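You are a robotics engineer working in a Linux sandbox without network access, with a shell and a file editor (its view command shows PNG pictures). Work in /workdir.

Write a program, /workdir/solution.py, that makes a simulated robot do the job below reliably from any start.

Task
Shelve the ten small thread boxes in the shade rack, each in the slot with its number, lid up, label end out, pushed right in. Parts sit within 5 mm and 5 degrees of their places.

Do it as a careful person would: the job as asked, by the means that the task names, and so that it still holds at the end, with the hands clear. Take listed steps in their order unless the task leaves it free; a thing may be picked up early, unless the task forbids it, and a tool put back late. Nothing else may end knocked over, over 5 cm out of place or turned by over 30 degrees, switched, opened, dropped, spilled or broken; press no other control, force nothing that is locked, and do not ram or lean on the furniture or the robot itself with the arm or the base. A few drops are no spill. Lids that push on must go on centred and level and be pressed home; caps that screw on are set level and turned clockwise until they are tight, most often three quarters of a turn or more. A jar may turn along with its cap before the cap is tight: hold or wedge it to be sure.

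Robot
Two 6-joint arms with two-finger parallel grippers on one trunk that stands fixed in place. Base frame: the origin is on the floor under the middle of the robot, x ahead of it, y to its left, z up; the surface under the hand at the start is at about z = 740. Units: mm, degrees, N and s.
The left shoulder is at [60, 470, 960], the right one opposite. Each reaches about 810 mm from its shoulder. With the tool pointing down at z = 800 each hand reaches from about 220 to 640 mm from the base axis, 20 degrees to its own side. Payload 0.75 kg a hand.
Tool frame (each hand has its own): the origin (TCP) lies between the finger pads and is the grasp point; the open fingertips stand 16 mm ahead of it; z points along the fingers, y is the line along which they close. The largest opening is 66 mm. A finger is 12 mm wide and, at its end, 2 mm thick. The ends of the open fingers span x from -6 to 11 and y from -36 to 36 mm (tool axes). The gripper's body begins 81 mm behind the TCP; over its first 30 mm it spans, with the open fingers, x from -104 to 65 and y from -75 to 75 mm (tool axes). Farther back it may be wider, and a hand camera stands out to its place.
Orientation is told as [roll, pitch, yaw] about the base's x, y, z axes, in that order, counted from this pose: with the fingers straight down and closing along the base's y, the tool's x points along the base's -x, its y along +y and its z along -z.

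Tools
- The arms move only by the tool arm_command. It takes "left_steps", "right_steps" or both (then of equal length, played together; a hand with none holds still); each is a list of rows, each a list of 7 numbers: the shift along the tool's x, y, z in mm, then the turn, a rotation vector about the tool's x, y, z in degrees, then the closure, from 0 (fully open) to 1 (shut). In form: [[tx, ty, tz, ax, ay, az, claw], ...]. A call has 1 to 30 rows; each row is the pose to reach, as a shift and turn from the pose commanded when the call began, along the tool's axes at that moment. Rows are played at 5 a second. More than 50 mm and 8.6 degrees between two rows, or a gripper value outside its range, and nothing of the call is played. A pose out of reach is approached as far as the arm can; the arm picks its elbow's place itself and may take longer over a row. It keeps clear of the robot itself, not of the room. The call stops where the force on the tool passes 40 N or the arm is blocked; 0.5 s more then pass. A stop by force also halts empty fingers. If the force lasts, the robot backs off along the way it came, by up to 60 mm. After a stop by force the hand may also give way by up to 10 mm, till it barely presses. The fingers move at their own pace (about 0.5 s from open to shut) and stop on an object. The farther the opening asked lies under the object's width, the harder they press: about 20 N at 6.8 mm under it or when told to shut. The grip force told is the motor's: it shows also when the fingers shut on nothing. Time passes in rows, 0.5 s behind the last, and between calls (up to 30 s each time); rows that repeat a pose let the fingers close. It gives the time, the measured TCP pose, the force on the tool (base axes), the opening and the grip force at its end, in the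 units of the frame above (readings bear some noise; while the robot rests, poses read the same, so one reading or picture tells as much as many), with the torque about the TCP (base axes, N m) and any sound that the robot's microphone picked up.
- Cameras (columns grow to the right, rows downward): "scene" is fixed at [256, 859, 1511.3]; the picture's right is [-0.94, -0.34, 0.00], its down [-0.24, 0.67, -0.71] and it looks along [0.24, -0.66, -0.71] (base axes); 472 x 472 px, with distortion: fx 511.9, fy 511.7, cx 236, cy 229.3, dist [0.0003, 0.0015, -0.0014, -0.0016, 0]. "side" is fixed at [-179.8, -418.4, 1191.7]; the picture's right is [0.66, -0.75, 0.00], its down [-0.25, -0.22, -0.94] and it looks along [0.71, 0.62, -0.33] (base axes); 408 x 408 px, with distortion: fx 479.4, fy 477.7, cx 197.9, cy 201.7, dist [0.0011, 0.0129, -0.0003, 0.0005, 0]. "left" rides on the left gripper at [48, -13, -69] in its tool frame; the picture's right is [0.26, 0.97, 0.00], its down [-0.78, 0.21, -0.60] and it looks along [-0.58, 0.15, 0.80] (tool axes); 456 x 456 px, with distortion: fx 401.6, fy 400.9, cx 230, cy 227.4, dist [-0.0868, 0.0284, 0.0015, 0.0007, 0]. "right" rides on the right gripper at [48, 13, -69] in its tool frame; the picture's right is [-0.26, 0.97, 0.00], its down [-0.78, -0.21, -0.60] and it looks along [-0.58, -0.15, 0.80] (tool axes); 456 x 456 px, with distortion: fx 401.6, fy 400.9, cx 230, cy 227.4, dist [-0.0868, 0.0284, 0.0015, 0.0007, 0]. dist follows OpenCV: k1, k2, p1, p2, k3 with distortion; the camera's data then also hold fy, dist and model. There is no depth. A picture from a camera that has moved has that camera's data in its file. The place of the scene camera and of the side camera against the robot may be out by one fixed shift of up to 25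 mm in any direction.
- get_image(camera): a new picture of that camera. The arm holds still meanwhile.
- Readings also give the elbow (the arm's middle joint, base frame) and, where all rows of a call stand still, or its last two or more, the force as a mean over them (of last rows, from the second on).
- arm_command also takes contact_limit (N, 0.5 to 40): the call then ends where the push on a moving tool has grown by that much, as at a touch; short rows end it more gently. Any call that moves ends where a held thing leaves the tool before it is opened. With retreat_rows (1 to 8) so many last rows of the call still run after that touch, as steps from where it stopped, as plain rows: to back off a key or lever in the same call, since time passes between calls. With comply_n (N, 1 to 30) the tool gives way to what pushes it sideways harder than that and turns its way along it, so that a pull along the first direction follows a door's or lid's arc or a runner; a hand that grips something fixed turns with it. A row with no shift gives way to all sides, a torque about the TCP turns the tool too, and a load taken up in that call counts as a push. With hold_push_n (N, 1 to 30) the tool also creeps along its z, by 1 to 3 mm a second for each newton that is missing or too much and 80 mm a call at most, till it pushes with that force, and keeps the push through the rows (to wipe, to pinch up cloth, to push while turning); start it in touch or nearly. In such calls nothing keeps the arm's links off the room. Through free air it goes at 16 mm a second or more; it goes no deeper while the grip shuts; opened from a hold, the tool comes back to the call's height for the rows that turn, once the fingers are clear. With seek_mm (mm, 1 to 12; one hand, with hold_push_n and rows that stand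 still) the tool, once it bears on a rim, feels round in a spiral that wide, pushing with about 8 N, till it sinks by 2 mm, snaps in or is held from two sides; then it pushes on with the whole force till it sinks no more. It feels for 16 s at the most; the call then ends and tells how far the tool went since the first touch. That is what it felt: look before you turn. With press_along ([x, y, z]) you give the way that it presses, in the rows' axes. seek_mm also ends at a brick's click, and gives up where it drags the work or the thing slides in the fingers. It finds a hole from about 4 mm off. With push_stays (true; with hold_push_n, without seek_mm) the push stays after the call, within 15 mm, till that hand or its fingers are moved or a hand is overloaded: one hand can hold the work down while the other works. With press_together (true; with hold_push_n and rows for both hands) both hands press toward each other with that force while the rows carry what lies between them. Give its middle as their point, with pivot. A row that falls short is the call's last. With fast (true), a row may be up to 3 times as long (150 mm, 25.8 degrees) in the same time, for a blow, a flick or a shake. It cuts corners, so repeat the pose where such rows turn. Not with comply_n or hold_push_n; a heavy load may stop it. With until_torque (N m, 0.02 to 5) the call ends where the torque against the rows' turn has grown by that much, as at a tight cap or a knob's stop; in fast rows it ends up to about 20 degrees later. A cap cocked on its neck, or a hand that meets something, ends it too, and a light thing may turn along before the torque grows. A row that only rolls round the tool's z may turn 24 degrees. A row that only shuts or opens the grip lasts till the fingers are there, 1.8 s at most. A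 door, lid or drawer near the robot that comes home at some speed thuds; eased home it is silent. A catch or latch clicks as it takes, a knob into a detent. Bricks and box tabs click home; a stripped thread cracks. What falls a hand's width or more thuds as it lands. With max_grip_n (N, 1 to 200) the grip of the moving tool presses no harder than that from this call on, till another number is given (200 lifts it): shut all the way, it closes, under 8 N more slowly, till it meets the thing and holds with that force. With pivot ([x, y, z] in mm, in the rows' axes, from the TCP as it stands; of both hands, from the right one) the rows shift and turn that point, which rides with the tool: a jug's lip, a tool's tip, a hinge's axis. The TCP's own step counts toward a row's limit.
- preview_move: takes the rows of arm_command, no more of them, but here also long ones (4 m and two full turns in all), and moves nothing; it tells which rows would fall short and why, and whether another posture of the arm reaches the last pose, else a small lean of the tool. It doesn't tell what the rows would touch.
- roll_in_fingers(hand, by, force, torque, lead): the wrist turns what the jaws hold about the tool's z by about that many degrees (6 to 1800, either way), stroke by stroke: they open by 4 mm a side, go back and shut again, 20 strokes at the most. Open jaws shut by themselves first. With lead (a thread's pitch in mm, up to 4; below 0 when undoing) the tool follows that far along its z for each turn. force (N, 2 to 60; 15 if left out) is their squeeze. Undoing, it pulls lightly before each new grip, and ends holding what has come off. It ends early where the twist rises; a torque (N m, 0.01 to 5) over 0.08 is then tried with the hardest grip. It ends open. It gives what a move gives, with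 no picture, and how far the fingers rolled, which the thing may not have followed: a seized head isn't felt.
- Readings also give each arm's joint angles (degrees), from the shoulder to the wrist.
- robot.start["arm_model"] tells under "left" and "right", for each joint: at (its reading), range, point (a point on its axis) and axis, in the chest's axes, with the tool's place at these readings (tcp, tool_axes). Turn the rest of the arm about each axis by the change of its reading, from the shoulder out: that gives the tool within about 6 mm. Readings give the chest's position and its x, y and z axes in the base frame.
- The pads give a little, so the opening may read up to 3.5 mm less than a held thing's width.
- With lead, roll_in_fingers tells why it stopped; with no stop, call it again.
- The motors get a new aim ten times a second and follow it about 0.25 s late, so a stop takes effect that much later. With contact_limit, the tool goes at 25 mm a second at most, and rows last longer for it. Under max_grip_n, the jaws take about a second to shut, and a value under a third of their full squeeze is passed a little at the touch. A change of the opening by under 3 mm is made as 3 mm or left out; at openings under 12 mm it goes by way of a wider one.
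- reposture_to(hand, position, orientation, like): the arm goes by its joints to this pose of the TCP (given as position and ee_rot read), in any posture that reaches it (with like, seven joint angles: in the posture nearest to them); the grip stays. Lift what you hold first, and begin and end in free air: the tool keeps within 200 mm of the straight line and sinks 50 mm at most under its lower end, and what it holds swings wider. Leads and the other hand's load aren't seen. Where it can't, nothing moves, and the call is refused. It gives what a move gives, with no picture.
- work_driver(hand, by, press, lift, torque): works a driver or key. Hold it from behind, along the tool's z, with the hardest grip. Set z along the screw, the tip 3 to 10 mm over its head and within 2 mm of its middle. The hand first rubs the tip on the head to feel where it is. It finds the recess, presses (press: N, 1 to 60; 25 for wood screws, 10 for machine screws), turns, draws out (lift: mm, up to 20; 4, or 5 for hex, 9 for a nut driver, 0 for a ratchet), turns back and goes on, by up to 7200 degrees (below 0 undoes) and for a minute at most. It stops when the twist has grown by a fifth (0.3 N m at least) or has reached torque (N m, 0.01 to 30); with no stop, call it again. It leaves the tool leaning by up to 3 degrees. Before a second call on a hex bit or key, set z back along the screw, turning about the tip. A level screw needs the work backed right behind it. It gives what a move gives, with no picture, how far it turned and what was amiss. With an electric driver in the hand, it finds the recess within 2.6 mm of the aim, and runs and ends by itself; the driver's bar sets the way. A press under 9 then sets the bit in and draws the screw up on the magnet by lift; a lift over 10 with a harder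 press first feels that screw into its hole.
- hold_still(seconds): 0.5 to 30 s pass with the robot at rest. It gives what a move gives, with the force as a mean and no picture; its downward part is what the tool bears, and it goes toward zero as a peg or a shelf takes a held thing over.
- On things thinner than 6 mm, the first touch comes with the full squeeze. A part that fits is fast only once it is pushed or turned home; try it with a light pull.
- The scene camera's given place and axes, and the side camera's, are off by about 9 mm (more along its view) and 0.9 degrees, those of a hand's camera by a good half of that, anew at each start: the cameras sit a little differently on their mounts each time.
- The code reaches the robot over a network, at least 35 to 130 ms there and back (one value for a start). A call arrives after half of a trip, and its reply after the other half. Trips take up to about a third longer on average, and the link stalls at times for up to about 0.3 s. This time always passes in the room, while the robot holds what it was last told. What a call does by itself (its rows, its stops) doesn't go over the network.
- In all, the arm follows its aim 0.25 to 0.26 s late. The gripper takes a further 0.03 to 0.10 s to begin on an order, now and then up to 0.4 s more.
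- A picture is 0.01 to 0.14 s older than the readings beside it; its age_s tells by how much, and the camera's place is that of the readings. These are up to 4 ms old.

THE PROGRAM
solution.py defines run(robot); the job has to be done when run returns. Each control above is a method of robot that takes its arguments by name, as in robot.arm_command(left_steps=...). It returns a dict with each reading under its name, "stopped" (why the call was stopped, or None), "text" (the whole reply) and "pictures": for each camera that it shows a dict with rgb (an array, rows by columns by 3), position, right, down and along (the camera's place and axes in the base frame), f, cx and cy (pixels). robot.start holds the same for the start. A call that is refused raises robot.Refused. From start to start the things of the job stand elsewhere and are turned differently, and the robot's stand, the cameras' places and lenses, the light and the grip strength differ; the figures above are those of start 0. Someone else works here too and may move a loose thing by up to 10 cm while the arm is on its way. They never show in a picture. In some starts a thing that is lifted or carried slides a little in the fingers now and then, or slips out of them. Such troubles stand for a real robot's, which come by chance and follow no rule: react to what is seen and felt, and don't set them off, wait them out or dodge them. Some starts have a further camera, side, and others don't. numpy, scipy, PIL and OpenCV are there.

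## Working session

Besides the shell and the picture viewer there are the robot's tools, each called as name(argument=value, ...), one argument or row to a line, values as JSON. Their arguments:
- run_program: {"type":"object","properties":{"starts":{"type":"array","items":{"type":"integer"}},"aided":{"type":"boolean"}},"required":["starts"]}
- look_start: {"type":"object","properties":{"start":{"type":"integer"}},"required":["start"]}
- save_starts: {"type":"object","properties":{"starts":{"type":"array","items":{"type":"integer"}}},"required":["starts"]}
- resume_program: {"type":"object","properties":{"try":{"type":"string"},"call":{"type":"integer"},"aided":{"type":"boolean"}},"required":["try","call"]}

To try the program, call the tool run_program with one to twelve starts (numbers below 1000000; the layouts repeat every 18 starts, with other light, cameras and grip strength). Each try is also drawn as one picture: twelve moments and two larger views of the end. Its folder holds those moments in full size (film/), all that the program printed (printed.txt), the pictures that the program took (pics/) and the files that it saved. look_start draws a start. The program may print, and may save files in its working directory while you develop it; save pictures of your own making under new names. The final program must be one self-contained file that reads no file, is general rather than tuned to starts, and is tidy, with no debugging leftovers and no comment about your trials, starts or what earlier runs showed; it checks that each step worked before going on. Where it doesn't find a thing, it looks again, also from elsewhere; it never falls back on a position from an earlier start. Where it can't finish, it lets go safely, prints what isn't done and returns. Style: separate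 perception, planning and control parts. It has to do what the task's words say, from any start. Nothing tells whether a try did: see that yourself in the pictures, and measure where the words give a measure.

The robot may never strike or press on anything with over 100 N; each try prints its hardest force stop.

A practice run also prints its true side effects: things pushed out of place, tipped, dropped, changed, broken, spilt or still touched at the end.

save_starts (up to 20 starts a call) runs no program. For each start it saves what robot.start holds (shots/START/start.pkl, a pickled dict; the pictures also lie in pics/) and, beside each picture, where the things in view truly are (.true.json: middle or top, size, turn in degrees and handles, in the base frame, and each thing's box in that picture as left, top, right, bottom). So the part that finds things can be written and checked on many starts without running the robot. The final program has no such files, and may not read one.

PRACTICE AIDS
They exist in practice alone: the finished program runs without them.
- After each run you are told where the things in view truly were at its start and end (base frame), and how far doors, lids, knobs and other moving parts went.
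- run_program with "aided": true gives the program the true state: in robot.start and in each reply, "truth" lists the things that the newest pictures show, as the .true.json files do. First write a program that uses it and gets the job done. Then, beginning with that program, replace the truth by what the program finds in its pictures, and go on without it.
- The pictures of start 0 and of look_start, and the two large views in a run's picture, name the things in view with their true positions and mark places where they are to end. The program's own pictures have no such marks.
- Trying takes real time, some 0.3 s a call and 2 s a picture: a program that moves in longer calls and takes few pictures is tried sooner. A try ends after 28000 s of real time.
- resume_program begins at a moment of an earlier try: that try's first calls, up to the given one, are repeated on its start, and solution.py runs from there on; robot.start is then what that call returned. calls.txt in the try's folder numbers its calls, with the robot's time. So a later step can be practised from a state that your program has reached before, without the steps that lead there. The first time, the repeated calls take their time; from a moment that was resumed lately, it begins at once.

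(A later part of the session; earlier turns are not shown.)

```bash
cd /workdir/dev; cat src/d_*.py
```

```text
# ======================================================================================
# World state: what the pictures so far say about the arms, the rack and the boxes
# ======================================================================================

SIDES = ("left", "right")
RACK = "rack"
FULL_OPENING = 66.0
SEATED_PLAY = 3.6

# An arm's error terms: joint offsets, sag under its own weight, shift of its base, twist of its flange,
# and a twist that holds only near the present posture.
OFFSETS, SAG, BASE, FLANGE, LOCAL = slice(0, 6), slice(6, 9), slice(9, 12), slice(12, 18), slice(18, 24)
ARM_SIGMAS = np.array([1, 1.2, 1.2, 2.5, 2.5, 2.5] + [0.5] * 3 + [3] * 3 + [1.5] * 3 + [0.5] * 3
                      + [0.7] * 3 + [0.18] * 3)
ON_BOARD = spread(80, 80, 0.4, 0.2, 0.2, 30)
ANYHOW = spread(80, 80, 80, 30, 30, 30)
MODEL_NOISE = spread(0.25, 0.25, 0.25, 0.15, 0.15, 0.15)
GATE = 30.0


def tool_reading(reply, side):
    pose = frame(reply[side + "_position"])
    pose[:3, :3] = Rotation.from_euler("xyz", reply[side + "_ee_rot"], degrees=True).as_matrix()
    return pose @ DOWN


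def level(pose, height):
    return frame((*pose[:2, 3], height), Z * heading(pose))


class Estimate:
    """A Kalman filter over both arms' errors and the poses of the rack and the boxes."""

    def __init__(self, start):
        self.chains = {side: Chain(start, side) for side in SIDES}
        self.errors = {side: np.zeros(24) for side in SIDES}
        self.mounts, self.poses = {}, {}
        self.span = {side: slice(24 * index, 24 * index + 24) for index, side in enumerate(SIDES)}
        self.span.update({name: slice(48 + 6 * index, 54 + 6 * index) for index, name in enumerate([RACK] + SLOTS)})
        self.covariance = spread(*ARM_SIGMAS, *ARM_SIGMAS, *np.zeros(66))

    @staticmethod
    def flex(joints, errors):
        upper, forearm = np.sin(joints[..., 1] * RAD), np.sin((joints[..., 1] + joints[..., 2]) * RAD)
        hand = np.sin((joints[..., 1] + joints[..., 2] + joints[..., 4]) * RAD)
        flex = np.zeros(joints.shape)
        flex[..., [1, 2, 4]] = np.stack([upper + 0.6 * forearm - 1.1, forearm - 0.8, hand], -1) * errors[SAG]
        return flex + errors[OFFSETS]

    def tool(self, side, joints, errors=None):
        """Where the tool truly is at these joint readings."""
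        errors = self.errors[side] if errors is None else errors
        pose = self.chains[side].forward(joints + self.flex(joints, errors))
        return frame(errors[BASE]) @ pose @ nudge(errors[FLANGE] + errors[LOCAL])

    def camera(self, side, joints, errors=None):
        return self.tool(side, joints, errors) @ self.mounts[side]

    def joints(self, side, poses):
        """The joint readings at which the tool truly has these poses."""
        errors = self.errors[side]
        true = self.chains[side].solve(frame(-errors[BASE]) @ poses @ inverse(nudge(errors[FLANGE] + errors[LOCAL])))
        return true - self.flex(true - self.flex(true, errors), errors)

    def margin(self, side, poses):
        return self.chains[side].margin(self.joints(side, poses))

    def forget_posture(self, side, travel):
        """Lets the local error fade as the joints move away."""
        keep, index = math.exp(-travel / 15), np.arange(len(self.covariance))[self.span[side]][LOCAL]
        self.errors[side][LOCAL] *= keep
        self.covariance[index] *= keep
        self.covariance[:, index] *= keep
        self.covariance[index, index] += ARM_SIGMAS[LOCAL] ** 2 * (1 - keep ** 2) + (ARM_SIGMAS[LOCAL] / 6) ** 2

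    def put(self, name, pose, covariance):
        span = self.span[name]
        self.poses[name] = pose
        self.covariance[span] = self.covariance[:, span] = 0
        self.covariance[span, span] = covariance

    def predict(self, side, joints, name):
        """A thing's pose in the camera's axes, and how it depends on the filter's state."""
        pose, errors = self.poses[name], self.errors[side]
        seen = inverse(self.camera(side, joints)) @ pose
        jacobian = np.zeros((6, len(self.covariance)))
        for column, step in enumerate(np.eye(24) * 1e-3, self.span[side].start):
            change = inverse(self.camera(side, joints, errors + step) @ seen) @ pose
            jacobian[:, column] = np.r_[change[:3, 3], change[[2, 0, 1], [1, 2, 0]] / RAD] / 1e-3
        jacobian[:, self.span[name]] = np.kron(np.eye(2), pose[:3, :3].T)
        return seen, jacobian

    def expect(self, side, joints, name):
        seen, jacobian = self.predict(side, joints, name)
        return seen, jacobian @ self.covariance @ jacobian.T

    def update(self, side, joints, name, fit):
        """Takes in a sighting, unless it contradicts what is known."""
        before = dict(self.errors), dict(self.poses)
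        change = np.zeros(len(self.covariance))
        for _ in range(3):
            seen, jacobian = self.predict(side, joints, name)
            miss = twist(inverse(seen) @ fit.pose) + jacobian @ change
            cross = self.covariance @ jacobian.T
            weight = np.linalg.solve(np.eye(6) + fit.information @ (MODEL_NOISE + jacobian @ cross), fit.information)
            change = cross @ weight @ miss
            self.errors = {key: errors + change[self.span[key]] for key, errors in before[0].items()}
            self.poses = {key: self.moved(pose, change[self.span[key]]) for key, pose in before[1].items()}
        if miss @ weight @ miss > GATE:
            self.errors, self.poses = before
            return False
        self.covariance -= cross @ weight @ cross.T
        self.covariance = (self.covariance + self.covariance.T) / 2
        return True

    @staticmethod
    def moved(pose, change):
        return frame(pose[:3, 3] + change[:3], change[3:]) @ frame(-pose[:3, 3]) @ pose


@dataclass
class Load:
    """A box in a hand; its pose is in tool axes."""
    side: str
    slot: tuple
    pose: np.ndarray
    measured: bool = False

    @property
    def quarter(self):
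        """The face of the box that the hand came over."""
        return quarter(DOWN @ self.pose)

    def firm(self):
        """Whether the box was seen with the fingertips well down its sides."""
        x, _, z = apply(inverse(self.pose @ QUARTER_TURNS[self.quarter]), FINGERTIP)
        return self.measured and z < BOX_HALF[2] - 11 and abs(x) < BOX_HALF[0] - 8

    def fills(self, opening):
        return -5.5 < opening - 2 * BOX_HALF[1 + self.quarter % 2] < 3


class World:
    """Boxes go by the slot that they belong in."""

    def __init__(self, start):
        self.estimate = Estimate(start)
        self.told_mounts, self.last_joints = {}, {}
        self.finger_share = dict.fromkeys(SIDES, 0.0)
        self.swatches = {slot: [] for slot in SLOTS}
        self.lettering = dict.fromkeys(SLOTS, 0.0)
        self.missing = set(SLOTS)
        self.unconfirmed = set(SLOTS)
        self.in_sight = {}
        self.rack_sure = False
        self.load = None

    @property
    def rack(self):
        return self.estimate.poses.get(RACK)

    def rack_known(self):
        return self.rack_sure and all(self.swatches.values())

    def pose(self, slot):
        return self.estimate.poses[slot]

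    def lying(self):
        held = self.load and self.load.slot
        return [slot for slot in SLOTS if slot not in self.missing and slot != held]

    def blocks(self, *without):
        return [Block(self.pose(slot), BOX_HALF) for slot in self.lying() if slot not in without]

    def offset(self, slot):
        """The box's twist from its place in the rack."""
        return twist(inverse(self.rack @ slot_pose(slot)) @ self.pose(slot))

    def on_shelf(self, slot):
        """Whether the box was last known to rest on its shelf, lined up with its slot."""
        if slot not in self.estimate.poses:
            return False
        x, y, z, roll, pitch, yaw = self.offset(slot)
        return (SHELF_FRONT[slot[0]] - SEATED_X < x < 10
                and abs(y) < 7 and abs(z) < 5 and max(abs(roll), abs(pitch)) < 5 and abs(yaw) < 9)

    def in_lane(self, slot):
        return slot in self.lying() and self.on_shelf(slot)

    def seated(self, slot):
        return self.in_lane(slot) and self.offset(slot)[0] > -SEATED_PLAY

    def release(self, tool):
        load, self.load = self.load, None
        self.estimate.put(load.slot, tool @ load.pose, spread(4, 4, 4, 3, 3, 3))
        self.unconfirmed = set(SLOTS)

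    def shove(self, slot, fingertips):
        """Expects a box to lie just ahead of the fingertips that pushed it."""
        ahead = apply(inverse(self.rack @ slot_pose(slot)), fingertips)[0] + BOX_HALF[0]
        depth = np.clip(ahead, self.offset(slot)[0], 0)
        self.estimate.put(slot, self.rack @ slot_pose(slot) @ frame(X * depth), spread(4, 2.5, 1.5, 0.7, 0.7, 1.5))
        self.unconfirmed = set(SLOTS)

    def lose(self, tool):
        self.missing.add(self.load.slot)
        self.release(tool)

    def learn_mount(self, side, reply, picture):
        """Needs a picture taken at rest, with the readings that go with it."""
        self.told_mounts[side] = inverse(tool_reading(reply, side)) @ View(picture).told
        self.estimate.mounts[side] = self.told_mounts[side]

    def observe(self, side, picture, opening):
        """Takes in a hand camera's picture and gives the joint readings at which it was taken."""
        view, estimate = View(picture), self.estimate
        joints = estimate.chains[side].solve(view.told @ inverse(self.told_mounts[side]))
        estimate.forget_posture(side, np.abs(joints - self.last_joints.get(side, joints)).max())
        self.last_joints[side] = joints
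        if self.rack is None or self.finger_share[side] < 0.7 and opening > 60:
            self.see_fingers(side, view, opening)
        view.mask_fingers(inverse(estimate.mounts[side]), opening)
        self.in_sight = {}
        if self.load and self.load.side == side:
            self.see_load(side, view)
        self.see_rack(side, view)
        if self.rack_known():
            self.see_boxes(side, view)
        return joints

    def cover(self, side, *without):
        """What may hide things from the camera, in its axes."""
        blocks = self.blocks(*without) + rack_solids(self.rack)
        to_camera = inverse(self.estimate.camera(side, self.last_joints[side]))
        blocks = [Block(to_camera @ block.pose, block.half) for block in blocks]
        if self.load and self.load.side == side and self.load.slot not in without:
            blocks.append(Block(inverse(self.estimate.mounts[side]) @ self.load.pose, BOX_HALF + 1.5))
        return blocks

    def see_fingers(self, side, view, opening):
        fit = fit_fingers(view, inverse(self.told_mounts[side]), opening)
        if fit.share(least=50) > max(0.6, self.finger_share[side]):
            self.finger_share[side] = fit.share(least=50)
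            self.estimate.mounts[side] = inverse(fit.pose)

    def see_load(self, side, view):
        mount, load = self.estimate.mounts[side], self.load
        fit = fit_held_box(view, inverse(mount), load.pose, self.cover(side, load.slot))
        load.measured = fit is not None
        if fit:
            fit = fit.turned() if self.ends_swapped(load.slot, fit.label_evidence) else fit
            load.pose = mount @ fit.pose
            self.in_sight[load.slot] = fit

    def see_rack(self, side, view):
        estimate, joints = self.estimate, self.last_joints[side]
        if self.rack_sure:
            guess, covariance = estimate.expect(side, joints, RACK)
            fit = track_rack(view, guess, covariance, self.cover(side))
            if not (fit and estimate.update(side, joints, RACK, fit)):
                plain = project_edges(view, guess, RACK_EDGES, self.cover(side))[2].sum() > 140
                self.rack_sure = not (plain and inverse(guess)[0, 3] < SHELF_FRONT[0] - 20)
                return
        else:
            fit = self.find_rack_anew(side, view)
            if fit is None:
                return
        self.in_sight[RACK] = fit
        blocks = self.cover(side)
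        for slot, tints in self.swatches.items():
            colour = swatch_tint(view, fit.pose, slot, blocks) if len(tints) < 5 else None
            if colour is not None:
                tints.append(colour)

    def find_rack_anew(self, side, view):
        """Places the rack, with the boxes on its shelves, where it shows; gives the fit if it is sure."""
        estimate, joints = self.estimate, self.last_joints[side]
        camera, old = estimate.camera(side, joints), self.rack
        shelved = {slot: inverse(old) @ self.pose(slot) for slot in self.lying() if self.on_shelf(slot)}
        fit, sure = find_rack(view, camera, 0 if any(tier for tier, _ in shelved) else 1)
        if fit is None or old is not None and not sure:
            return None
        estimate.put(RACK, level(camera @ fit.pose, BOARD_Z), spread(80, 80, 0.1, 0.05, 0.05, 30))
        self.rack_sure = sure and estimate.update(side, joints, RACK, fit)
        for slot, pose in shelved.items():
            estimate.put(slot, self.rack @ pose, spread(4, 3, 2, 1, 1, 2))
        return fit if self.rack_sure else None

    def identify(self, colour):
        """The slot whose swatch has the lid's colour, if one clearly has."""
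        if colour is None:
            return None
        misses = np.array([colour + np.log(CREAM) - np.median(self.swatches[slot], axis=0) for slot in SLOTS])
        distances = np.linalg.norm(misses - 0.5 * misses.mean(1, keepdims=True), axis=1)
        best, second = np.argsort(distances)[:2]
        return SLOTS[best] if distances[best] < min(0.35, 0.7 * distances[second]) else None

    def see_boxes(self, side, view):
        """Tracks the known boxes, looks at lids that none of them accounts for, and then for a lost box's outline."""
        held = self.load and self.load.slot
        known = [slot for slot in SLOTS if slot in self.estimate.poses and slot != held]
        for slot in known:
            self.see_known_box(side, view, slot)
        camera = self.estimate.camera(side, self.last_joints[side])
        for pose in find_ovals(view, camera):
            self.see_new_box(side, view, inverse(camera) @ pose)
        lost = [slot for slot in known if slot in self.missing]
        if lost and not held and camera[2, 3] > BOARD_Z + 220:
            self.see_tumbled_box(side, view, lost)

    def see_new_box(self, side, view, guess):
        held = self.load and self.load.slot
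        open_slots = [slot for slot in SLOTS if not (slot in self.in_sight or slot == held or self.seated(slot))]
        blocks = self.cover(side, *open_slots)
        under_lid = 1.08 * apply(guess, [Z * BOX_HALF[2]])
        if faces_camera(guess, 16) and view.shows(under_lid, blocks).all():
            fit = fit_new_box(view, guess, blocks)
            slot = fit and self.identify(lid_tint(view, fit.pose, blocks))
            if slot in open_slots:
                self.take_sighting(side, view, slot, fit)

    def see_tumbled_box(self, side, view, lost):
        """What the picture leaves open, which box it is and which way round, goes by where the boxes last were."""
        camera = self.estimate.camera(side, self.last_joints[side])
        blocks = [Block(block.pose, block.half + 3) for block in self.cover(side)]
        options = []
        for fit, slot in itertools.product(find_tumbled_box(view, camera, blocks), lost):
            if self.identify(lid_tint(view, fit.pose, blocks)) in (slot, None):
                change = twist(inverse(self.pose(slot)) @ camera @ fit.pose)
                options.append((fit.merit() - np.linalg.norm(change) / 20, slot, fit))
        if options:
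            self.take_sighting(side, view, *max(options, key=lambda option: option[0])[1:])

    def see_known_box(self, side, view, slot):
        guess, covariance = self.estimate.expect(side, self.last_joints[side], slot)
        blocks = self.cover(side, slot)
        fit = track_box(view, guess, covariance, blocks, bare=self.pose(slot)[2, 2] < 0.9)
        if fit and (self.on_shelf(slot) or self.identify(lid_tint(view, fit.pose, blocks)) in (slot, None)):
            self.take_sighting(side, view, slot, fit)
        elif faces_camera(guess, 25) and guess[2, 3] < 520 and not self.seated(slot):
            if project_edges(view, guess, OVAL_EDGES, blocks)[2].mean() > 0.8:
                self.missing.add(slot)

    def take_sighting(self, side, view, slot, fit):
        estimate, joints = self.estimate, self.last_joints[side]
        known = slot in estimate.poses
        if known and (estimate.camera(side, joints) @ fit.pose)[:3, 0] @ self.pose(slot)[:3, 0] < 0:
            fit = fit.turned()
        if not (known and estimate.update(side, joints, slot, fit)):
            if self.seated(slot):
                return
            pose = estimate.camera(side, joints) @ fit.pose
            if not (known and gap(pose, self.pose(slot)) < 15):
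                self.lettering[slot] = 0.0
            estimate.put(slot, level(pose, BOARD_Z + BOX_HALF[2]), ON_BOARD)
            if not estimate.update(side, joints, slot, fit):
                estimate.put(slot, pose, ANYHOW)
                estimate.update(side, joints, slot, fit)
        if self.ends_swapped(slot, lettering_bias(view, fit.pose, self.cover(side, slot)) + fit.label_evidence):
            estimate.poses[slot], fit = self.pose(slot) @ HALF_TURN, fit.turned()
        self.missing.discard(slot)
        self.unconfirmed.discard(slot)
        self.in_sight[slot] = fit

    def ends_swapped(self, slot, evidence):
        """Adds to the evidence for the box's label end; gives whether it now speaks for the other end."""
        total = self.lettering[slot] + evidence
        self.lettering[slot] = min(abs(total), 2.0)
        return total < 0
```

```bash
cd /workdir/dev; cat src/e_*.py
```

```text
# ======================================================================================
# Planning: poses and paths from the world state; nothing here moves the robot
# ======================================================================================

NARROW_OPENING, RELEASE_OPENING, PUSH_OPENING = 58.0, 61.0, 28.0
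CARRY_LIFT = 64.0
TIPPING_ANGLE = 62.0


def tool_pose(place, tilt=0.0, roll=0.0, yaw=0.0):
    """The tool pointing down, then leaning so that it points ahead."""
    return frame(place, Z * yaw) @ frame(rotation=X * roll) @ frame(rotation=-Y * tilt) @ DOWN


def raised(poses, height):
    return frame(Z * height) @ poses


def withdrawn(grasp, distance):
    """A grasp, in the box's axes, with the fingers drawn back across the box."""
    way = unit(np.cross(grasp[:3, 1], X))
    return frame(-distance * np.sign(way @ grasp[:3, 2]) * way) @ grasp


def grasp_pose(along, up, tilt, roll, yaw):
    return frame(rotation=Z * yaw) @ tool_pose((along, 0, up), tilt, roll)


def hover_pose(along, up, tilt, roll, yaw):
    """Above a grasp, and as far back as the camera needs to see the lid."""
    back, _, height = apply(frame(rotation=Y * tilt), (48, 0, 69))
    ahead = back - 25 - (height + 55) * math.tan(min(tilt + 22, 57) * RAD)
    return frame(Z * up, Z * yaw) @ frame(rotation=X * roll) @ tool_pose((ahead, 0, 76 - up), tilt)


# Grasps across the box, in its axes. The box rights itself between the fingers of a rolled tool.
GRASP_TABLE = np.vstack([grid((-42, -34, -26, -14, 0, 14, 28, 40), (3, 9, 16), range(-36, 43, 6), (0,), (0, 180)),
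                         grid((-34, -14, 14, 34), (10,), range(-36, 37, 12), (-18, -12, -6, 6, 12, 18), (0, 180))])
GRASPS = np.array([grasp_pose(*row) for row in GRASP_TABLE])
HOLDS = np.array([grasp_pose(*row * (1, 1, 1, 0, 1)) for row in GRASP_TABLE])
HOVERS = np.array([hover_pose(*row) for row in GRASP_TABLE])
HOLD_HOVERS = np.array([hover_pose(*row * (1, 1, 1, 0, 1)) for row in GRASP_TABLE])
BLIND = np.array([not faces_camera(inverse(hold @ frame((48, 0, -69))), 10) for hold in HOLDS])
STAGES = np.array([frame((x, y, BOX_HALF[2]), Z * yaw)
                   for x, y, yaw in grid((-245, -215, -185, -155), range(-330, 331, 30), range(-180, 180, 20))])


def hand_points(opening):
    return np.vstack([finger_points(opening), HAND_POINTS])


def clearance(poses, points, blocks):
    """The least distance between the points, at each pose, and the blocks."""
    cloud = apply(poses, points)
    middle = cloud.mean(1)
    radius = np.linalg.norm(points - points.mean(0), axis=1).max()
    least = np.full(len(poses), 60.0)
    for block in blocks:
        near = block.distance(middle) < radius + 60
        if near.any():
            least[near] = np.minimum(least[near], block.distance(cloud[near]).min(1))
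    return least


def shortfall(value, wanted):
    return np.maximum(wanted - value, 0)


@dataclass
class Job:
    """One box to be picked up with one of the table's grasps; without a stage it goes straight into its slot."""
    cost: float
    slot: tuple
    side: str
    choice: int = 0
    stage: np.ndarray = None
    quarter: int = 0

    def pose(self, table):
        return QUARTER_TURNS[self.quarter] @ table[self.choice]


class Planner:
    def __init__(self, world):
        self.world, self.estimate = world, world.estimate
        self.setbacks = {slot: 15.0 * BLIND for slot in SLOTS}

    def fixed(self):
        return keep_outs(self.world.rack) + rack_bulk(self.world.rack)

    def nearest_side(self, point):
        return min(SIDES, key=lambda side: np.linalg.norm(self.estimate.chains[side].shoulder - point))

    @property
    def shelver(self):
        return self.nearest_side(self.world.rack[:3, 3])

    def park_pose(self, side):
        return tool_pose(self.estimate.chains[side].shoulder + (240, 0, 110))

    # ---- Looking

    def viewpoint(self, side, now, target, distance, tilt=-12.0, yaw=None, through=(2, 0, 22)):
        """A free pose from which the camera sees the target between the fingers, or None."""
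        eye = self.estimate.mounts[side][:3, 3]
        aim = eye + distance * unit(through - eye)
        table = grid(tilt + np.arange(-16, 33, 8), heading(self.world.rack) + np.arange(-165, 181, 15))
        poses = np.array([tool_pose(target, lean, yaw=turn) @ frame(-aim) for lean, turn in table])
        margin = self.estimate.margin(side, poses)
        wanted = heading(now @ DOWN) if yaw is None else heading(self.world.rack) + yaw
        cost = np.abs(table[:, 0] - tilt) + 0.3 * np.abs(wrap(table[:, 1] - wanted)) + shortfall(margin, 8)
        room = clearance(poses, hand_points(FULL_OPENING), self.fixed() + self.world.blocks())
        cost[(margin < 0) | (room < 30)] = np.inf
        return poses[cost.argmin()] if np.isfinite(cost.min()) else None

    # ---- Grasping

    def reach_costs(self, side, boxes, grasps, hovers):
        """What the arm's reach adds to each of these grasps on each of these boxes."""
        tools = boxes[:, None] @ grasps
        poses = np.stack([tools, raised(tools, CARRY_LIFT), boxes[:, None] @ hovers])
        joints = self.estimate.joints(side, poses)
        margin = self.estimate.chains[side].margin(joints).min(0)
        steady = np.ptp(joints, axis=0).max(-1) < 60
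        return np.where((margin > 0) & steady, shortfall(margin, 8), np.inf)

    def grasp_costs(self, side, slot, box, grasps, hovers):
        """Cost and best opening of each grasp, by reach and by the room round the box."""
        costs = np.tile(self.reach_costs(side, box[None], grasps, hovers), (2, 1))
        usable = np.isfinite(costs[0])
        tools, others, fixed = box @ grasps[usable], self.world.blocks(slot), self.fixed()
        body = np.minimum(clearance(tools, HAND_POINTS, fixed + others + [Block(box, BOX_HALF)]),
                          clearance(box @ hovers[usable], hand_points(FULL_OPENING), fixed + others))
        for cost, opening in zip(costs, (FULL_OPENING, NARROW_OPENING)):
            fingers = finger_points(opening)
            tips = clearance(tools, fingers[:TIP_COUNT], others)
            firm = np.min([body - 4, tips + 1.5, clearance(tools, fingers, fixed)], axis=0)
            fits = clearance(tools, fingers, [Block(box, BOX_HALF)]) > 2
            flanks = clearance(tools, fingers, others)
            penalty = 2 * shortfall(firm, 7) + 1.5 * shortfall(flanks, 5) + 4 * shortfall(flanks, 0)
            cost[usable] += np.where(fits & (firm > 2.5), penalty + (FULL_OPENING - opening) / 2, np.inf)
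        return costs.min(0), np.where(costs[0] <= costs[1], FULL_OPENING, NARROW_OPENING)

    # ---- Shelving

    def lane(self, slot, nose, lift=0.0):
        """The box level and in line with its slot, by the depth of its nose and its height over the shelf."""
        return self.world.rack @ slot_pose(slot) @ frame((nose - BOX_HALF[0] - SEATED_X, 0, lift))

    def entry(self, slot):
        return self.lane(slot, SHELF_FRONT[slot[0]] - 16, (30, 18)[slot[0]])

    def release_depth(self, slot, grasp):
        """How deep the nose can go with this grasp, or None if the box would not rest on the shelf there."""
        points = apply(grasp, hand_points(RELEASE_OPENING))
        low = points[points[:, 2] + slot_pose(slot)[2, 3] < 158]
        middle = min(SHELF_FRONT[1] - 6 - low[:, 0].max(), -25)
        return middle + BOX_HALF[0] if middle > SHELF_FRONT[slot[0]] + 9 else None

    def back_off(self, grasp):
        """How far the hand must draw back to be behind the box's label end."""
        return apply(grasp, FINGERTIP)[0] + BOX_HALF[0] + 16

    def shelving_cost(self, slot, grasp, blocks):
        nose = self.release_depth(slot, grasp)
        if nose is None:
            return np.inf
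        boxes = np.array([self.entry(slot), self.lane(slot, SHELF_FRONT[slot[0]], 2), self.lane(slot, nose)])
        tools = np.array([*boxes, self.lane(slot, nose - self.back_off(grasp))]) @ grasp
        joints = self.estimate.joints(self.shelver, tools)
        margin = self.estimate.chains[self.shelver].margin(joints).min()
        if margin < 0 or np.ptp(joints, axis=0).max() > 60:
            return np.inf
        room = min(clearance(tools, hand_points(RELEASE_OPENING), blocks + keep_outs(self.world.rack)).min(),
                   clearance(boxes, BOX_POINTS, blocks).min())
        support = nose - BOX_HALF[0] - SHELF_FRONT[slot[0]]
        return np.inf if room < 5 else shortfall(margin, 8) + shortfall(room, 15) + 2 * shortfall(support, 15)

    def loose_blocks(self, without):
        return [Block(self.world.pose(slot), BOX_HALF) for slot in self.world.lying()
                if slot != without and not self.world.seated(slot)]

    def shelving_costs(self, slot, blocks):
        along, up, tilt, roll, yaw = GRASP_TABLE.T
        costs = 0.4 * np.abs(along - (-26, -34)[slot[0]]) + 0.7 * (up - 3) + 0.25 * np.abs(tilt - 14)
        costs += 0.8 * shortfall(30, tilt)
        costs[(roll != 0) | (yaw != 0) | (tilt < 0) | (along > -20)] = np.inf
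        for index in np.flatnonzero(np.isfinite(costs)):
            costs[index] += self.shelving_cost(slot, GRASPS[index], blocks)
        return costs

    def push_pose(self, slot, depth, lean):
        """The fingertips at this depth in line with the slot."""
        return self.world.rack @ tool_pose((depth, *slot_pose(slot)[1:3, 3]), *lean) @ frame(-FINGERTIP)

    def push_lean(self, slot, start):
        """Tilt and roll with which the fingertips can push the box home from this depth, or None."""
        home, options = SEATED_X - BOX_HALF[0], []
        for lean in grid(range(28, 53, 4), range(-30, 31, 10)):
            tools = np.array([self.push_pose(slot, depth, lean) for depth in np.linspace(start, home + 2, 4)])
            joints = self.estimate.joints(self.shelver, tools)
            margin = self.estimate.chains[self.shelver].margin(joints).min()
            if margin > 0 and np.ptp(joints, axis=0).max() < 60:
                points = hand_points(PUSH_OPENING)
                room = min(clearance(tools, points[points[:, 2] < -10], self.fixed()).min() + 3,
                           clearance(tools, points, self.loose_blocks(slot)).min())
                if room > 4:
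                    cost = 0.3 * abs(lean[0] - 36) + 0.2 * abs(lean[1]) + shortfall(margin, 10) + shortfall(room, 8)
                    options.append((cost, tuple(lean)))
        return min(options)[1] if options else None

    # ---- Choosing the next job

    def direct_job(self, slot, box, shelving):
        chosen = np.flatnonzero(np.isfinite(shelving))
        if not len(chosen):
            return Job(np.inf, slot, self.shelver)
        costs = self.grasp_costs(self.shelver, slot, box, GRASPS[chosen], HOVERS[chosen])[0]
        costs += shelving[chosen] + self.setbacks[slot][chosen]
        return Job(costs.min(), slot, self.shelver, chosen[costs.argmin()])

    def stage_costs(self, slot, shelving, origin):
        """Places on the board where the box may be set down, and how well they serve for shelving it."""
        stages = self.world.rack @ STAGES
        corners = apply(STAGES, BOX_POINTS)
        room = clearance(stages, BOX_POINTS, self.world.blocks(slot) + rack_bulk(self.world.rack))
        costs = 0.4 * shortfall(room, 55) + 0.02 * np.linalg.norm(stages[:, :3, 3] - origin[:3, 3], axis=1)
        costs += 0.02 * np.abs(wrap(np.degrees(np.arctan2(stages[:, 1, 0], stages[:, 0, 0])) - heading(origin)))
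        costs += 0.3 * shortfall(corners[..., 0].min(1), -265)
        costs[(room < 22) | (corners[..., 0].min(1) < -290) | (np.abs(corners[..., 1]).max(1) > 375)] = np.inf
        chosen = np.flatnonzero(np.isfinite(shelving))
        onward = self.reach_costs(self.shelver, stages, GRASPS[chosen], HOVERS[chosen]) + shelving[chosen]
        onward = onward.min(1, initial=np.inf)
        return stages, costs, onward

    def best_stage(self, side, slot, origin, rest, grasps, hovers, grasp_costs=0):
        """Cost, grasp and pose for setting a box down, resting as given, so that it is nearer to being shelved."""
        shelving = self.shelving_costs(slot, [])
        stages, costs, onward = self.stage_costs(slot, shelving, origin)
        if not np.isfinite(self.shelving_costs(slot, self.loose_blocks(slot))).any():
            costs += 60 * (np.abs(STAGES[:, 1, 3]) < 230)
        away = np.linalg.norm(stages[:, :3, 3] - self.estimate.chains[self.shelver].shoulder, axis=1)
        onward = np.minimum(onward, 60 + away / 10)
        rough = costs + onward + (self.reach_costs(side, stages @ rest, grasps, hovers) + grasp_costs).min(1)
        best = np.inf, 0, None
        for rank, index in enumerate(np.argsort(rough)[:200]):
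            if rough[index] >= best[0] or rank >= 10 and best[2] is not None:
                break
            placing = self.grasp_costs(side, slot, stages[index] @ rest, grasps, hovers)[0] + grasp_costs
            if np.isfinite(placing.min()):
                cost = costs[index] + placing.min()
                cost += min(self.direct_job(slot, stages[index], shelving).cost, 60 + away[index] / 10)
                if cost < best[0]:
                    best = cost, placing.argmin(), stages[index] @ rest
        return best

    def relay_job(self, slot, side, rest):
        box = self.world.pose(slot)
        turn = QUARTER_TURNS[quarter(box)]
        along, up, tilt, roll, _ = GRASP_TABLE.T
        costs = self.grasp_costs(side, slot, box, turn @ GRASPS, turn @ HOVERS)[0] + self.setbacks[slot]
        costs += 0.2 * np.abs(along + 8) + 0.25 * np.abs(tilt - 6) + 1.2 * np.abs(roll)
        costs += 0.7 * np.abs(up - (16 if quarter(box) else 3))
        chosen = np.array([index for index in np.argsort(costs)[:70] if np.isfinite(costs[index])])
        if not len(chosen):
            return Job(np.inf, slot, side)
        hovers = raised(HOLDS[chosen], 68) if quarter(box) else HOLD_HOVERS[chosen]
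        cost, index, stage = self.best_stage(side, slot, box, rest, turn @ HOLDS[chosen], turn @ hovers, costs[chosen])
        return Job(cost + 15, slot, side, chosen[index], stage, quarter(box))

    def relay_jobs(self, slot):
        """A box that is not lid up is let go on an edge, so that it tips a quarter turn toward lid up."""
        turns = quarter(self.world.pose(slot))
        rests = [raised(resting(frame(rotation=X * (way * TIPPING_ANGLE - 90 * turns))), 8)
                 for way in ((), (1,), (1, -1), (-1,))[turns]]
        return [self.relay_job(slot, side, rest) for side in SIDES for rest in rests or [np.eye(4)]]

    def best_job(self, slots):
        """The cheapest job; boxes in front of the rack go first, as they are in the others' way."""
        def rank(job):
            return job.cost + 0.02 * abs(apply(inverse(self.world.rack), self.world.pose(job.slot)[:3, 3])[1])

        jobs = [self.direct_job(slot, self.world.pose(slot), self.shelving_costs(slot, self.loose_blocks(slot)))
                for slot in slots if quarter(self.world.pose(slot)) == 0]
        if not any(job.cost < 25 for job in jobs):
            jobs += [job for slot in slots for job in self.relay_jobs(slot)]
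        return min((job for job in jobs if np.isfinite(job.cost)), key=rank, default=None)

    def next_job(self, slots):
        """Boxes that do not lie flat come first, as they may rest on others."""
        askew = [slot for slot in slots if not lies_flat(self.world.pose(slot))]
        return self.best_job(askew) or self.best_job([slot for slot in slots if slot not in askew])

    def note_setback(self, job):
        """Makes grasps like one that failed dearer, so that another is tried."""
        unlike = np.abs(GRASP_TABLE - GRASP_TABLE[job.choice]) / (12, 12, 10, 10, 1)
        self.setbacks[job.slot] += 8 * np.exp(-np.square(unlike).sum(1))

    # ---- Paths

    def line(self, side, poses):
        """Joint readings along straight lines through the poses."""
        path = [blend(a, b, share) for a, b in zip(poses, poses[1:]) for share in np.linspace(0, 1, 9)]
        return self.estimate.joints(side, np.array(path))

    def route(self, side, start, goal, load=None):
        """Joint readings along a free path that is as low as it can be and keeps a held box level, or None."""
        points = hand_points(FULL_OPENING)
        blocks = self.world.blocks() + (self.fixed() if self.world.rack is not None else [])
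        if load is not None:
            points = np.vstack([points, apply(load, BOX_POINTS)])
        ends = clearance(np.array([start, goal]), points, blocks)
        chain = self.estimate.chains[side]
        least_margin = min(0, self.estimate.margin(side, np.array([start, goal])).min()) - 3
        for wanted, rise in itertools.product((18, 8), (0, 30, 60, 100, 150, 210)):
            for poses in self.sweeps(side, start, goal, rise):
                joints = self.estimate.joints(side, poses)
                if chain.margin(joints).min() < least_margin or np.abs(np.diff(joints, axis=0)).max() > 25:
                    continue
                if load is not None and wanted > 10 and self.overhang(poses @ load) > 0:
                    continue
                away = np.linalg.norm(poses[:, None, :3, 3] - poses[[0, -1], :3, 3], axis=2)
                if (clearance(poses, points, blocks) > np.minimum(wanted, (ends - 2 + 0.1 * away).min(1))).all():
                    return joints
        return None

    def overhang(self, boxes):
        """How far a carried box strays toward the board's front edge, beyond where it starts and ends."""
        x = apply(inverse(self.world.rack), boxes[:, :3, 3])[:, 0]
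        return min(-255, x[0] - 15, x[-1] - 15) - x.min()

    def sweeps(self, side, start, goal, rise):
        """Ways up, across and down: straight, bowed toward the robot, and by the joints."""
        top = min(start[2, 3], goal[2, 3]) + rise
        first, last = (raised(pose, shortfall(pose[2, 3], top)) for pose in (start, goal))
        up = [blend(start, first, share) for share in np.linspace(0, 1, 4, endpoint=False)]
        down = [blend(last, goal, share) for share in np.linspace(0.25, 1, 4)]
        shares = np.linspace(0, 1, 31)
        spin = wrap(heading(last[:, 1:]) - heading(first[:, 1:]))
        for turn, bow, lever in itertools.product((spin, spin - math.copysign(360, spin)), (None, 0, 90), (0, -200)):
            a, c = apply(first, Z * lever), apply(last, Z * lever)
            b = (a + c) / 2 if bow is None else np.r_[min(a[0], c[0]) - bow, max(a, c, key=lambda end: end[0])[1:]]
            b[2] = max(a[2], c[2])
            unturned = frame(rotation=-Z * turn) @ last
            across = [frame(rotation=Z * turn * share) @ blend(first, unturned, share) for share in shares]
            for pose, share in zip(across, shares):
                pose[:3, 3] = (1 - share) ** 2 * a + 2 * share * (1 - share) * b + share ** 2 * c - pose[:3, 2] * lever
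            yield np.array(up + across + down)
        a, c = self.estimate.joints(side, np.array([first, last]))
        if np.isfinite([a, c]).all():
            yield np.array(up + [self.estimate.tool(side, a + (c - a) * share) for share in shares] + down)
```

```bash
cd /workdir/dev; cat src/f_*.py src/g_*.py
```

```text
# ======================================================================================
# Control: moving one arm against its friction and working its fingers
# ======================================================================================

BRISK, CARRYING, GENTLE = 34.0, 22.0, 10.0
GRIP_FORCE = 16.0


class Interrupted(Exception):
    """A step did not go as planned."""


class Arm:
    """Poses given to an arm are true poses; paces are in mm a row."""

    def __init__(self, robot, side, world):
        self.robot, self.side, self.world = robot, side, world
        self.chain = world.estimate.chains[side]
        self.claw = 0.0
        self.trim = np.zeros((2, 6))
        self.read(robot.start)
        self.resync()

    @property
    def pose(self):
        return self.world.estimate.tool(self.side, self.joints)

    @property
    def load(self):
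        load = self.world.load
        return load if load and load.side == self.side else None

    def read(self, reply):
        self.reply = reply
        self.opening = reply[self.side + "_gripper_width"]
        joints = self.chain.solve(tool_reading(reply, self.side))
        signs = np.array([-1, 1, 1, -1, 1, -1]) if self.side == "left" else 1
        told = np.delete(reply[self.side + "_joint angles"], 2) * signs
        self.joints = joints if np.abs(joints - told).max() < 3 else told

    def drag(self, joints, sense):
        """How far the aim must lead each joint, for its weight and its friction, when it turns this way."""
        reach = np.linalg.norm((self.chain.forward(joints)[:3, 3] - self.chain.shoulder)[:2])
        weight = np.array([0, -0.0027 * reach - 0.22 * bool(self.load), -0.35, 0, 0, 0])
        friction = np.array([0.17, 0.3 + 0.0016 * reach, 0.42, 0.18, 0.21, 0.2])
        return weight + sense * friction + np.abs(sense) * np.where(sense > 0, self.trim[1], self.trim[0])

    def resync(self):
        """Sets the arm's aim anew, to a pose that leaves it where it is; rows count from that aim."""
        self.sense = np.zeros(6)
        self.aim = self.joints + self.drag(self.joints, self.sense)
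        pose = self.chain.forward(self.aim)
        orientation = Rotation.from_matrix((pose @ DOWN)[:3, :3]).as_euler("xyz", degrees=True)
        try:
            self.read(self.robot.reposture_to(hand=self.side, position=pose[:3, 3].tolist(),
                                              orientation=orientation.tolist(),
                                              like=list(self.reply[self.side + "_joint angles"])))
        except self.robot.Refused:
            pass

    def play(self, aims, **options):
        for first in range(0, len(aims), 30):
            batch, origin = aims[first:first + 30], inverse(self.chain.forward(self.aim))
            rows = [[*twist(origin @ self.chain.forward(aim)).tolist(), self.claw] for aim in batch]
            try:
                self.read(self.robot.arm_command(**{self.side + "_steps": rows}, **options))
            except self.robot.Refused as refusal:
                self.resync()
                raise Interrupted("the move was refused") from refusal
            self.aim = batch[-1]
            trouble = self.reply["stopped"] or ("out of reach" if "out of reach" in self.reply["text"] else None)
            if trouble:
                self.resync()
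            if self.load and self.claw == 1 and self.opening < 2 * BOX_HALF[2] - 12:
                self.world.lose(self.pose)
                trouble = "the box slipped out"
            if trouble:
                raise Interrupted(trouble)

    def time_path(self, path, pace):
        """Rows along a path of joint angles that start and end softly."""
        path = np.vstack([self.joints, path])
        places = np.array([self.chain.forward(joints)[:3, 3] for joints in path])
        steps = np.maximum(np.linalg.norm(np.diff(places, axis=0), axis=1), 5 * np.abs(np.diff(path, axis=0)).max(1))
        length = np.r_[0, np.cumsum(steps + 1e-6)]
        share = np.linspace(0, 1, int(1.3 * length[-1] / pace) + 3)[1:]
        stations = length[-1] * (0.3 * share + 0.35 * (1 - np.cos(math.pi * share)))
        return np.array([np.interp(stations, length, column) for column in path.T]).T

    def follow(self, path, pace, touching=False):
        """Moves along a path of joint readings, with each aim led by the joint's drag."""
        if not np.isfinite(path).all():
            raise Interrupted("out of reach")
        start, anchor, lead, aims = self.joints, self.joints, self.aim - self.joints, [self.aim]
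        surplus = np.clip(lead - self.drag(start, self.sense), -0.4, 0.4)
        sense, moved, steady = self.sense, np.zeros(6, bool), self.sense != 0
        for joints in self.time_path(path, pace):
            turning = np.abs(joints - anchor) > 0.06
            sense, anchor = np.where(turning, np.sign(joints - anchor), sense), np.where(turning, joints, anchor)
            moved, steady = moved | turning, steady & (sense == self.sense)
            carried = steady * np.exp(-np.abs(anchor - start) / 1.5)
            lead = np.where(moved, self.drag(anchor, sense) + carried * surplus, lead)
            aims += self.between(aims[-1], anchor + lead)
        if not moved.any():
            return
        self.sense = sense
        self.play(aims[1:] + aims[-1:])
        if not touching:
            index = np.flatnonzero((np.abs(self.joints - start) > 0.3) & moved & (carried < 0.5))
            self.trim[(sense[index] > 0).astype(int), index] -= 0.25 * np.clip(self.joints - anchor, -0.5, 0.5)[index]

    def between(self, first, last):
        """Aims from one to the next, no farther apart than rows may be."""
        step = twist(inverse(self.chain.forward(first)) @ self.chain.forward(last))
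        count = int(max(np.linalg.norm(step[:3]) / 45, np.linalg.norm(step[3:]) / 7.5)) + 1
        return list(np.linspace(first, last, count + 1)[1:])

    def miss(self, goal):
        """How far the fingertips, or the ends of a held box, are from where this pose would put them."""
        probes = apply(self.load.pose, np.outer((-1, 1), X * BOX_HALF)) if self.load else [FINGERTIP]
        return np.abs(apply(goal, probes) - apply(self.pose, probes)).max()

    def settle(self, goal, tolerance):
        for slack in (0, 0.3, 0.8, 3):
            if tolerance + slack < self.miss(goal) < 9:
                self.follow(self.world.estimate.joints(self.side, goal)[None], GENTLE)
        if self.miss(goal) > tolerance + 3:
            raise Interrupted("the hand is held up")

    def set_opening(self, opening):
        claw = float(1 - opening / FULL_OPENING)
        if claw != self.claw:
            self.claw = claw
            self.play([self.aim] * 3, max_grip_n=GRIP_FORCE)

    def look(self):
        picture = self.robot.get_image(camera=self.side)["pictures"][self.side]
        if self.side not in self.world.told_mounts:
            self.world.learn_mount(self.side, self.reply, picture)
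        self.joints = self.world.observe(self.side, picture, self.opening)


# ======================================================================================
# The task
# ======================================================================================

MOST_STEPS = 110
MOST_PUSHES = 4
SURVEY_SPOTS = [(-200, 110), (-200, 320), (-40, 280), (-200, -100), (-200, -310), (-40, -280)]


class Shelving:
    def __init__(self, robot):
        self.robot = robot
        self.world = World(robot.start)
        self.planner = Planner(self.world)
        self.arms = {side: Arm(robot, side, self.world) for side in SIDES}
        self.searches = dict.fromkeys(SLOTS, 0)
        self.pushes = dict.fromkeys(SLOTS, 0)
        self.second_looks = 3
        self.surveyed = False

    # ---- Moving

    def line(self, arm, poses, pace, tolerance=None, touching=False):
        arm.follow(self.planner.line(arm.side, [arm.pose, *poses]), pace, touching)
        if tolerance:
            arm.settle(poses[-1], tolerance)

    def travel(self, arm, goal):
        path = self.planner.route(arm.side, arm.pose, goal, arm.load and arm.load.pose)
        if path is None:
            raise Interrupted("no free path")
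        arm.follow(path, CARRYING if arm.load else BRISK)

    def park(self, arm):
        if gap(arm.pose, self.planner.park_pose(arm.side)) > 30:
            self.travel(arm, self.planner.park_pose(arm.side))

    def use(self, side):
        """This arm, with the other out of its way."""
        for other in SIDES:
            if other != side:
                self.park(self.arms[other])
        return self.arms[side]

    # ---- Looking

    def look_from(self, side, pose):
        """Goes there and looks; if the way is barred, it looks from where the hand has got to."""
        arm = self.arms[side]
        try:
            self.travel(self.use(side), pose)
            arm.set_opening(FULL_OPENING)
        except Interrupted as trouble:
            print(f"A viewpoint was not reached: {trouble}.")
        arm.look()

    def look_at(self, target, distance, side=None, **manner):
        side = side or self.planner.nearest_side(target)
        pose = self.planner.viewpoint(side, self.arms[side].pose, target, distance, **manner)
        if pose is not None:
            self.look_from(side, pose)

    def look_into_slots(self, y, distance=240, yaw=0):
        self.look_at(apply(self.world.rack, (-49, y, 85)), distance, self.planner.shelver, tilt=24.0, yaw=yaw)

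    def find_rack(self):
        """Looks from one place after another till the rack and its swatches are known."""
        world = self.world
        scouting = itertools.cycle(grid((280, 360), (200, -200, 50, 400, -400)))
        for attempt in range(14):
            if world.rack_known():
                break
            if world.rack is None or attempt % 3 == 2 and not world.rack_sure:
                x, y = next(scouting)
                self.look_from("left" if y > 0 else "right", tool_pose((x, y, 1100)))
            else:
                self.look_at(apply(world.rack, (-50, 0, 70)), 400 - 20 * (attempt % 3), self.planner.shelver,
                             tilt=-4.0, yaw=(-10, 5, -25)[attempt % 3], through=(-16, 0, 16))
        return world.rack_known()

    def survey(self):
        """Finds the rack, takes close views of it, which show the arm's errors, and then views of the whole board."""
        world = self.world
        if not self.find_rack():
            print("The rack was not found.")
            return False
        for y, tilt, yaw, distance in ((-90, 0, -25, 200), (-60, 24, 0, 170), (0, -10, 30, 220), (90, 8, 0, 170)):
            if world.rack_sure:
                self.look_at(apply(world.rack, (-50, y, 75)), distance, self.planner.shelver,
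                             tilt=tilt, yaw=yaw, through=(-10, 0, 16))
        for spot in SURVEY_SPOTS:
            if world.rack_sure:
                self.look_at(apply(world.rack, (*spot, 42)), 330, yaw=0)
        self.surveyed = world.rack_sure
        return True

    def search(self, slot):
        """One more look for a missing box: first round its last place, then all over the board."""
        world, count = self.world, self.searches[slot]
        spots = [apply(world.rack, (*spot, 42)) for spot in SURVEY_SPOTS]
        if slot in world.estimate.poses:
            last = np.r_[world.pose(slot)[:2, 3], BOARD_Z + 42]
            around = [last + shift for shift in (-60 * X, 90 * Y, -90 * Y, 60 * X)]
            spots = [last] + around + sorted(spots, key=lambda spot: np.linalg.norm(spot - last))
        spots += list(apply(world.rack, grid((-130, -270), (-400, -210, 0, 210, 400), (42,))))
        self.searches[slot] = count + 1 if count + 1 < len(spots) else None
        if count < 2 and world.on_shelf(slot):
            self.look_into_slots(slot_pose(slot)[1, 3], 190, yaw=-20 * count)
        else:
            self.look_at(spots[count], 340, yaw=(0, 30, -30)[count % 3])
        if slot not in world.missing:
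            self.searches[slot] = 0

    def inspect(self):
        """Looks over the rack's front; a box that does not show in its slot counts as missing."""
        for y in (-70, 70):
            self.look_into_slots(y)
        if self.world.rack_sure:
            self.world.missing |= self.world.unconfirmed

    # ---- Handling a box

    def sight_box(self, arm, slot, play, needed=True):
        """Looks, and gives the box's pose if it and the things round it are where they were."""
        world, before = self.world, self.world.pose(slot)
        arm.look()
        if needed and world.rack_sure and slot not in world.in_sight:
            world.missing.add(slot)
        moved = np.abs(twist(inverse(before) @ world.pose(slot))).max() > play
        if moved or world.missing - self.given_up() or not world.rack_sure:
            raise Interrupted("things are not where they were")
        return world.pose(slot)

    def pick(self, arm, job):
        world, slot = self.world, job.slot
        grasp, hover, load = job.pose(GRASPS), job.pose(HOVERS), Load(arm.side, slot, inverse(job.pose(HOLDS)))
        self.travel(arm, world.pose(slot) @ hover)
        arm.set_opening(FULL_OPENING)
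        box = self.sight_box(arm, slot, 12)
        cost, opening = self.planner.grasp_costs(arm.side, slot, box, grasp[None], hover[None])
        if cost[0] > job.cost + 15:
            raise Interrupted("no room for the fingers")
        arm.set_opening(opening[0])
        above = box @ withdrawn(grasp, 38)
        try:
            self.line(arm, [above], CARRYING, 1.5)
            box = self.sight_box(arm, slot, 4, needed=False)
            self.line(arm, [box @ grasp], GENTLE, 2.5, touching=True)
            arm.set_opening(0)
            if not load.fills(arm.opening):
                raise Interrupted("the fingers did not close on the box")
        except Interrupted:
            arm.set_opening(opening[0])
            self.line(arm, [above, box @ hover], CARRYING)
            arm.look()
            raise
        world.load = load
        self.line(arm, [raised(arm.pose, CARRY_LIFT)], GENTLE * 1.5)
        arm.look()
        if not arm.load.firm():
            self.lower(arm, box, withdrawn(grasp, 68))
            raise Interrupted("the box slid in the fingers")

    def check_load(self, arm):
        arm.look()
        if not (arm.load.measured and self.world.rack_sure):
            raise Interrupted("the held box or the rack is not where it was")

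    def set_down(self, arm, stage, hover):
        self.travel(arm, raised(stage, CARRY_LIFT) @ inverse(arm.load.pose))
        arm.look()
        self.lower(arm, stage, hover)

    def lower(self, arm, stage, hover):
        """Stands the held box on what is below, draws the fingers off it and looks."""
        slot, tool = arm.load.slot, stage @ inverse(arm.load.pose)
        if self.world.estimate.margin(arm.side, np.array([raised(tool, 10), tool])).min() < 0:
            tool = raised(arm.pose, stage[2, 3] - (arm.pose @ arm.load.pose)[2, 3])
        self.line(arm, [raised(tool, 10)], GENTLE * 1.5, touching=True)
        self.line(arm, [raised(tool, -1.5)], GENTLE / 2, touching=True)
        arm.set_opening(FULL_OPENING)
        self.world.release(arm.pose)
        self.line(arm, [stage @ withdrawn(inverse(stage) @ arm.pose, 44), stage @ hover], CARRYING)
        arm.look()
        if slot not in self.world.in_sight:
            self.world.missing.add(slot)

    def put_load_aside(self):
        load = self.world.load
        arm, grasp = self.arms[load.side], inverse(load.pose)
        hover, rest = withdrawn(grasp, 68), resting(inverse(QUARTER_TURNS[load.quarter]))
        stage = self.planner.best_stage(arm.side, load.slot, arm.pose @ load.pose, rest, grasp[None], hover[None])[2]
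        if stage is None:
            raise Interrupted("no place to put the box")
        self.set_down(arm, stage, hover)

    def steer(self, arm, box, tolerance):
        """Brings the held box to a pose, looks, and corrects; gives how far the box shifted in the fingers."""
        before = arm.load.pose
        self.line(arm, [box @ inverse(before)], GENTLE, tolerance)
        self.check_load(arm)
        shift = np.abs(apply(arm.load.pose, BOX_POINTS) - apply(before, BOX_POINTS)).max()
        if shift < 3:
            arm.settle(box @ inverse(arm.load.pose), tolerance)
        return shift

    def insert(self, arm, slot):
        """Carries the held box into its slot, stage by stage, till it can rest on the shelf."""
        planner, load = self.planner, arm.load
        self.travel(arm, planner.entry(slot) @ inverse(load.pose))
        for _ in range(4):
            self.check_load(arm)
            grasp = inverse(load.pose)
            if np.isinf(planner.shelving_cost(slot, grasp, planner.loose_blocks(slot))):
                raise Interrupted("the box cannot be shelved as it is held")
            stations = ([(-61, 3.2), (-41, 2.8), (-22, 2.5)], [(-43, 4.0), (-22, 3.5)])[slot[0]]
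            try:
                if all(self.steer(arm, planner.lane(slot, *station), 1.3) < 3 for station in stations):
                    return self.let_in(arm, slot, planner.release_depth(slot, grasp))
            except Interrupted:
                if not arm.load:
                    raise
            self.draw_out(arm, slot)
        raise Interrupted("the box does not go in")

    def draw_out(self, arm, slot):
        entry = self.planner.entry(slot)
        depth = (inverse(entry) @ arm.pose @ arm.load.pose)[0, 3]
        back = frame(-self.world.rack[:3, 0] * max(depth, 0)) @ arm.pose
        self.line(arm, [back, entry @ inverse(arm.load.pose)], GENTLE, touching=True)

    def let_in(self, arm, slot, nose):
        grasp = inverse(arm.load.pose)
        self.line(arm, [self.planner.lane(slot, nose, 1.5) @ grasp], GENTLE, 2.5, touching=True)
        self.line(arm, [self.planner.lane(slot, nose, -0.5) @ grasp], GENTLE, touching=True)
        arm.set_opening(RELEASE_OPENING)
        self.world.release(arm.pose)
        self.line(arm, [self.planner.lane(slot, nose - self.planner.back_off(grasp), 3) @ grasp], GENTLE * 1.5)
        arm.look()

    def push(self, slot):
        """Pushes a box that rests in its lane home with both fingertips, draws back and looks."""
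        planner, arm = self.planner, self.use(self.planner.shelver)
        home = SEATED_X - BOX_HALF[0]
        start = home + self.world.offset(slot)[0] - 14
        lean = planner.push_lean(slot, start)
        self.pushes[slot] += 1
        if lean is None:
            raise Interrupted("no way to push the box")
        ready = planner.push_pose(slot, start, lean)
        if gap(arm.pose, ready) > 25:
            self.travel(arm, raised(planner.push_pose(slot, start - 30, lean), 20))
        arm.set_opening(PUSH_OPENING)
        self.line(arm, [ready], GENTLE * 1.5, 2.0)
        try:
            self.line(arm, [planner.push_pose(slot, home + 1.0, lean)], GENTLE, touching=True)
        finally:
            self.world.shove(slot, apply(arm.pose, FINGERTIP))
            back = planner.push_pose(slot, min(start, home - 50), lean)
            self.line(arm, [back, raised(back, 22)], CARRYING)
        arm.set_opening(FULL_OPENING)
        arm.look()

    def do(self, job):
        arm = self.use(job.side)
        try:
            self.pick(arm, job)
            if job.stage is None:
                self.insert(arm, job.slot)
            else:
                self.set_down(arm, job.stage, withdrawn(job.pose(HOLDS), 68) if job.quarter else job.pose(HOLD_HOVERS))
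        except Interrupted:
            self.planner.note_setback(job)
            raise

    # ---- The whole job

    def given_up(self):
        return {slot for slot in self.world.missing if self.searches[slot] is None}

    def left_to_do(self):
        return [slot for slot in SLOTS if not self.world.seated(slot)]

    def step(self):
        """Does the next thing; gives False when there is nothing more that can be done."""
        world = self.world
        sought = sorted(world.missing - self.given_up())
        loose = [slot for slot in world.lying() if not world.seated(slot) and self.pushes[slot] < MOST_PUSHES]
        lined_up = [slot for slot in loose if world.in_lane(slot)]
        if world.load:
            self.put_load_aside()
        elif not (world.rack_known() and self.surveyed):
            return self.survey()
        elif sought:
            self.search(sought[0])
        elif lined_up:
            self.push(lined_up[0])
        elif job := loose and self.planner.next_job(loose):
            self.do(job)
        elif loose and self.second_looks:
            self.second_looks -= 1
            world.missing.update(loose)
        elif world.unconfirmed - world.missing - set(loose):
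            self.inspect()
        else:
            return False
        return True

    def work(self):
        for arm in self.arms.values():
            arm.read(self.robot.hold_still(seconds=0.5))
            arm.look()
        for _ in range(MOST_STEPS):
            try:
                if not self.step():
                    return
            except Interrupted as trouble:
                print(f"Trying again: {trouble}.")

    def let_go(self, arm):
        """Stands a box that is still held on the board: at a free place, or else right below."""
        try:
            self.put_load_aside()
        except Interrupted:
            if arm.load:
                stage = level(arm.pose @ arm.load.pose, BOARD_Z + BOX_HALF[2])
                self.lower(arm, stage, withdrawn(inverse(arm.load.pose), 68))

    def finish(self):
        for arm in self.arms.values():
            try:
                if arm.load:
                    self.let_go(arm)
                self.park(arm)
            except Interrupted as trouble:
                print(f"The {arm.side} hand could not draw back: {trouble}.")
        for tier, column in self.left_to_do():
            print(f"Not done: {('lower', 'upper')[tier]} shelf, slot {column + 1} from the left.")


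def run(robot):
    shelving = Shelving(robot)
    shelving.work()
    shelving.finish()
```

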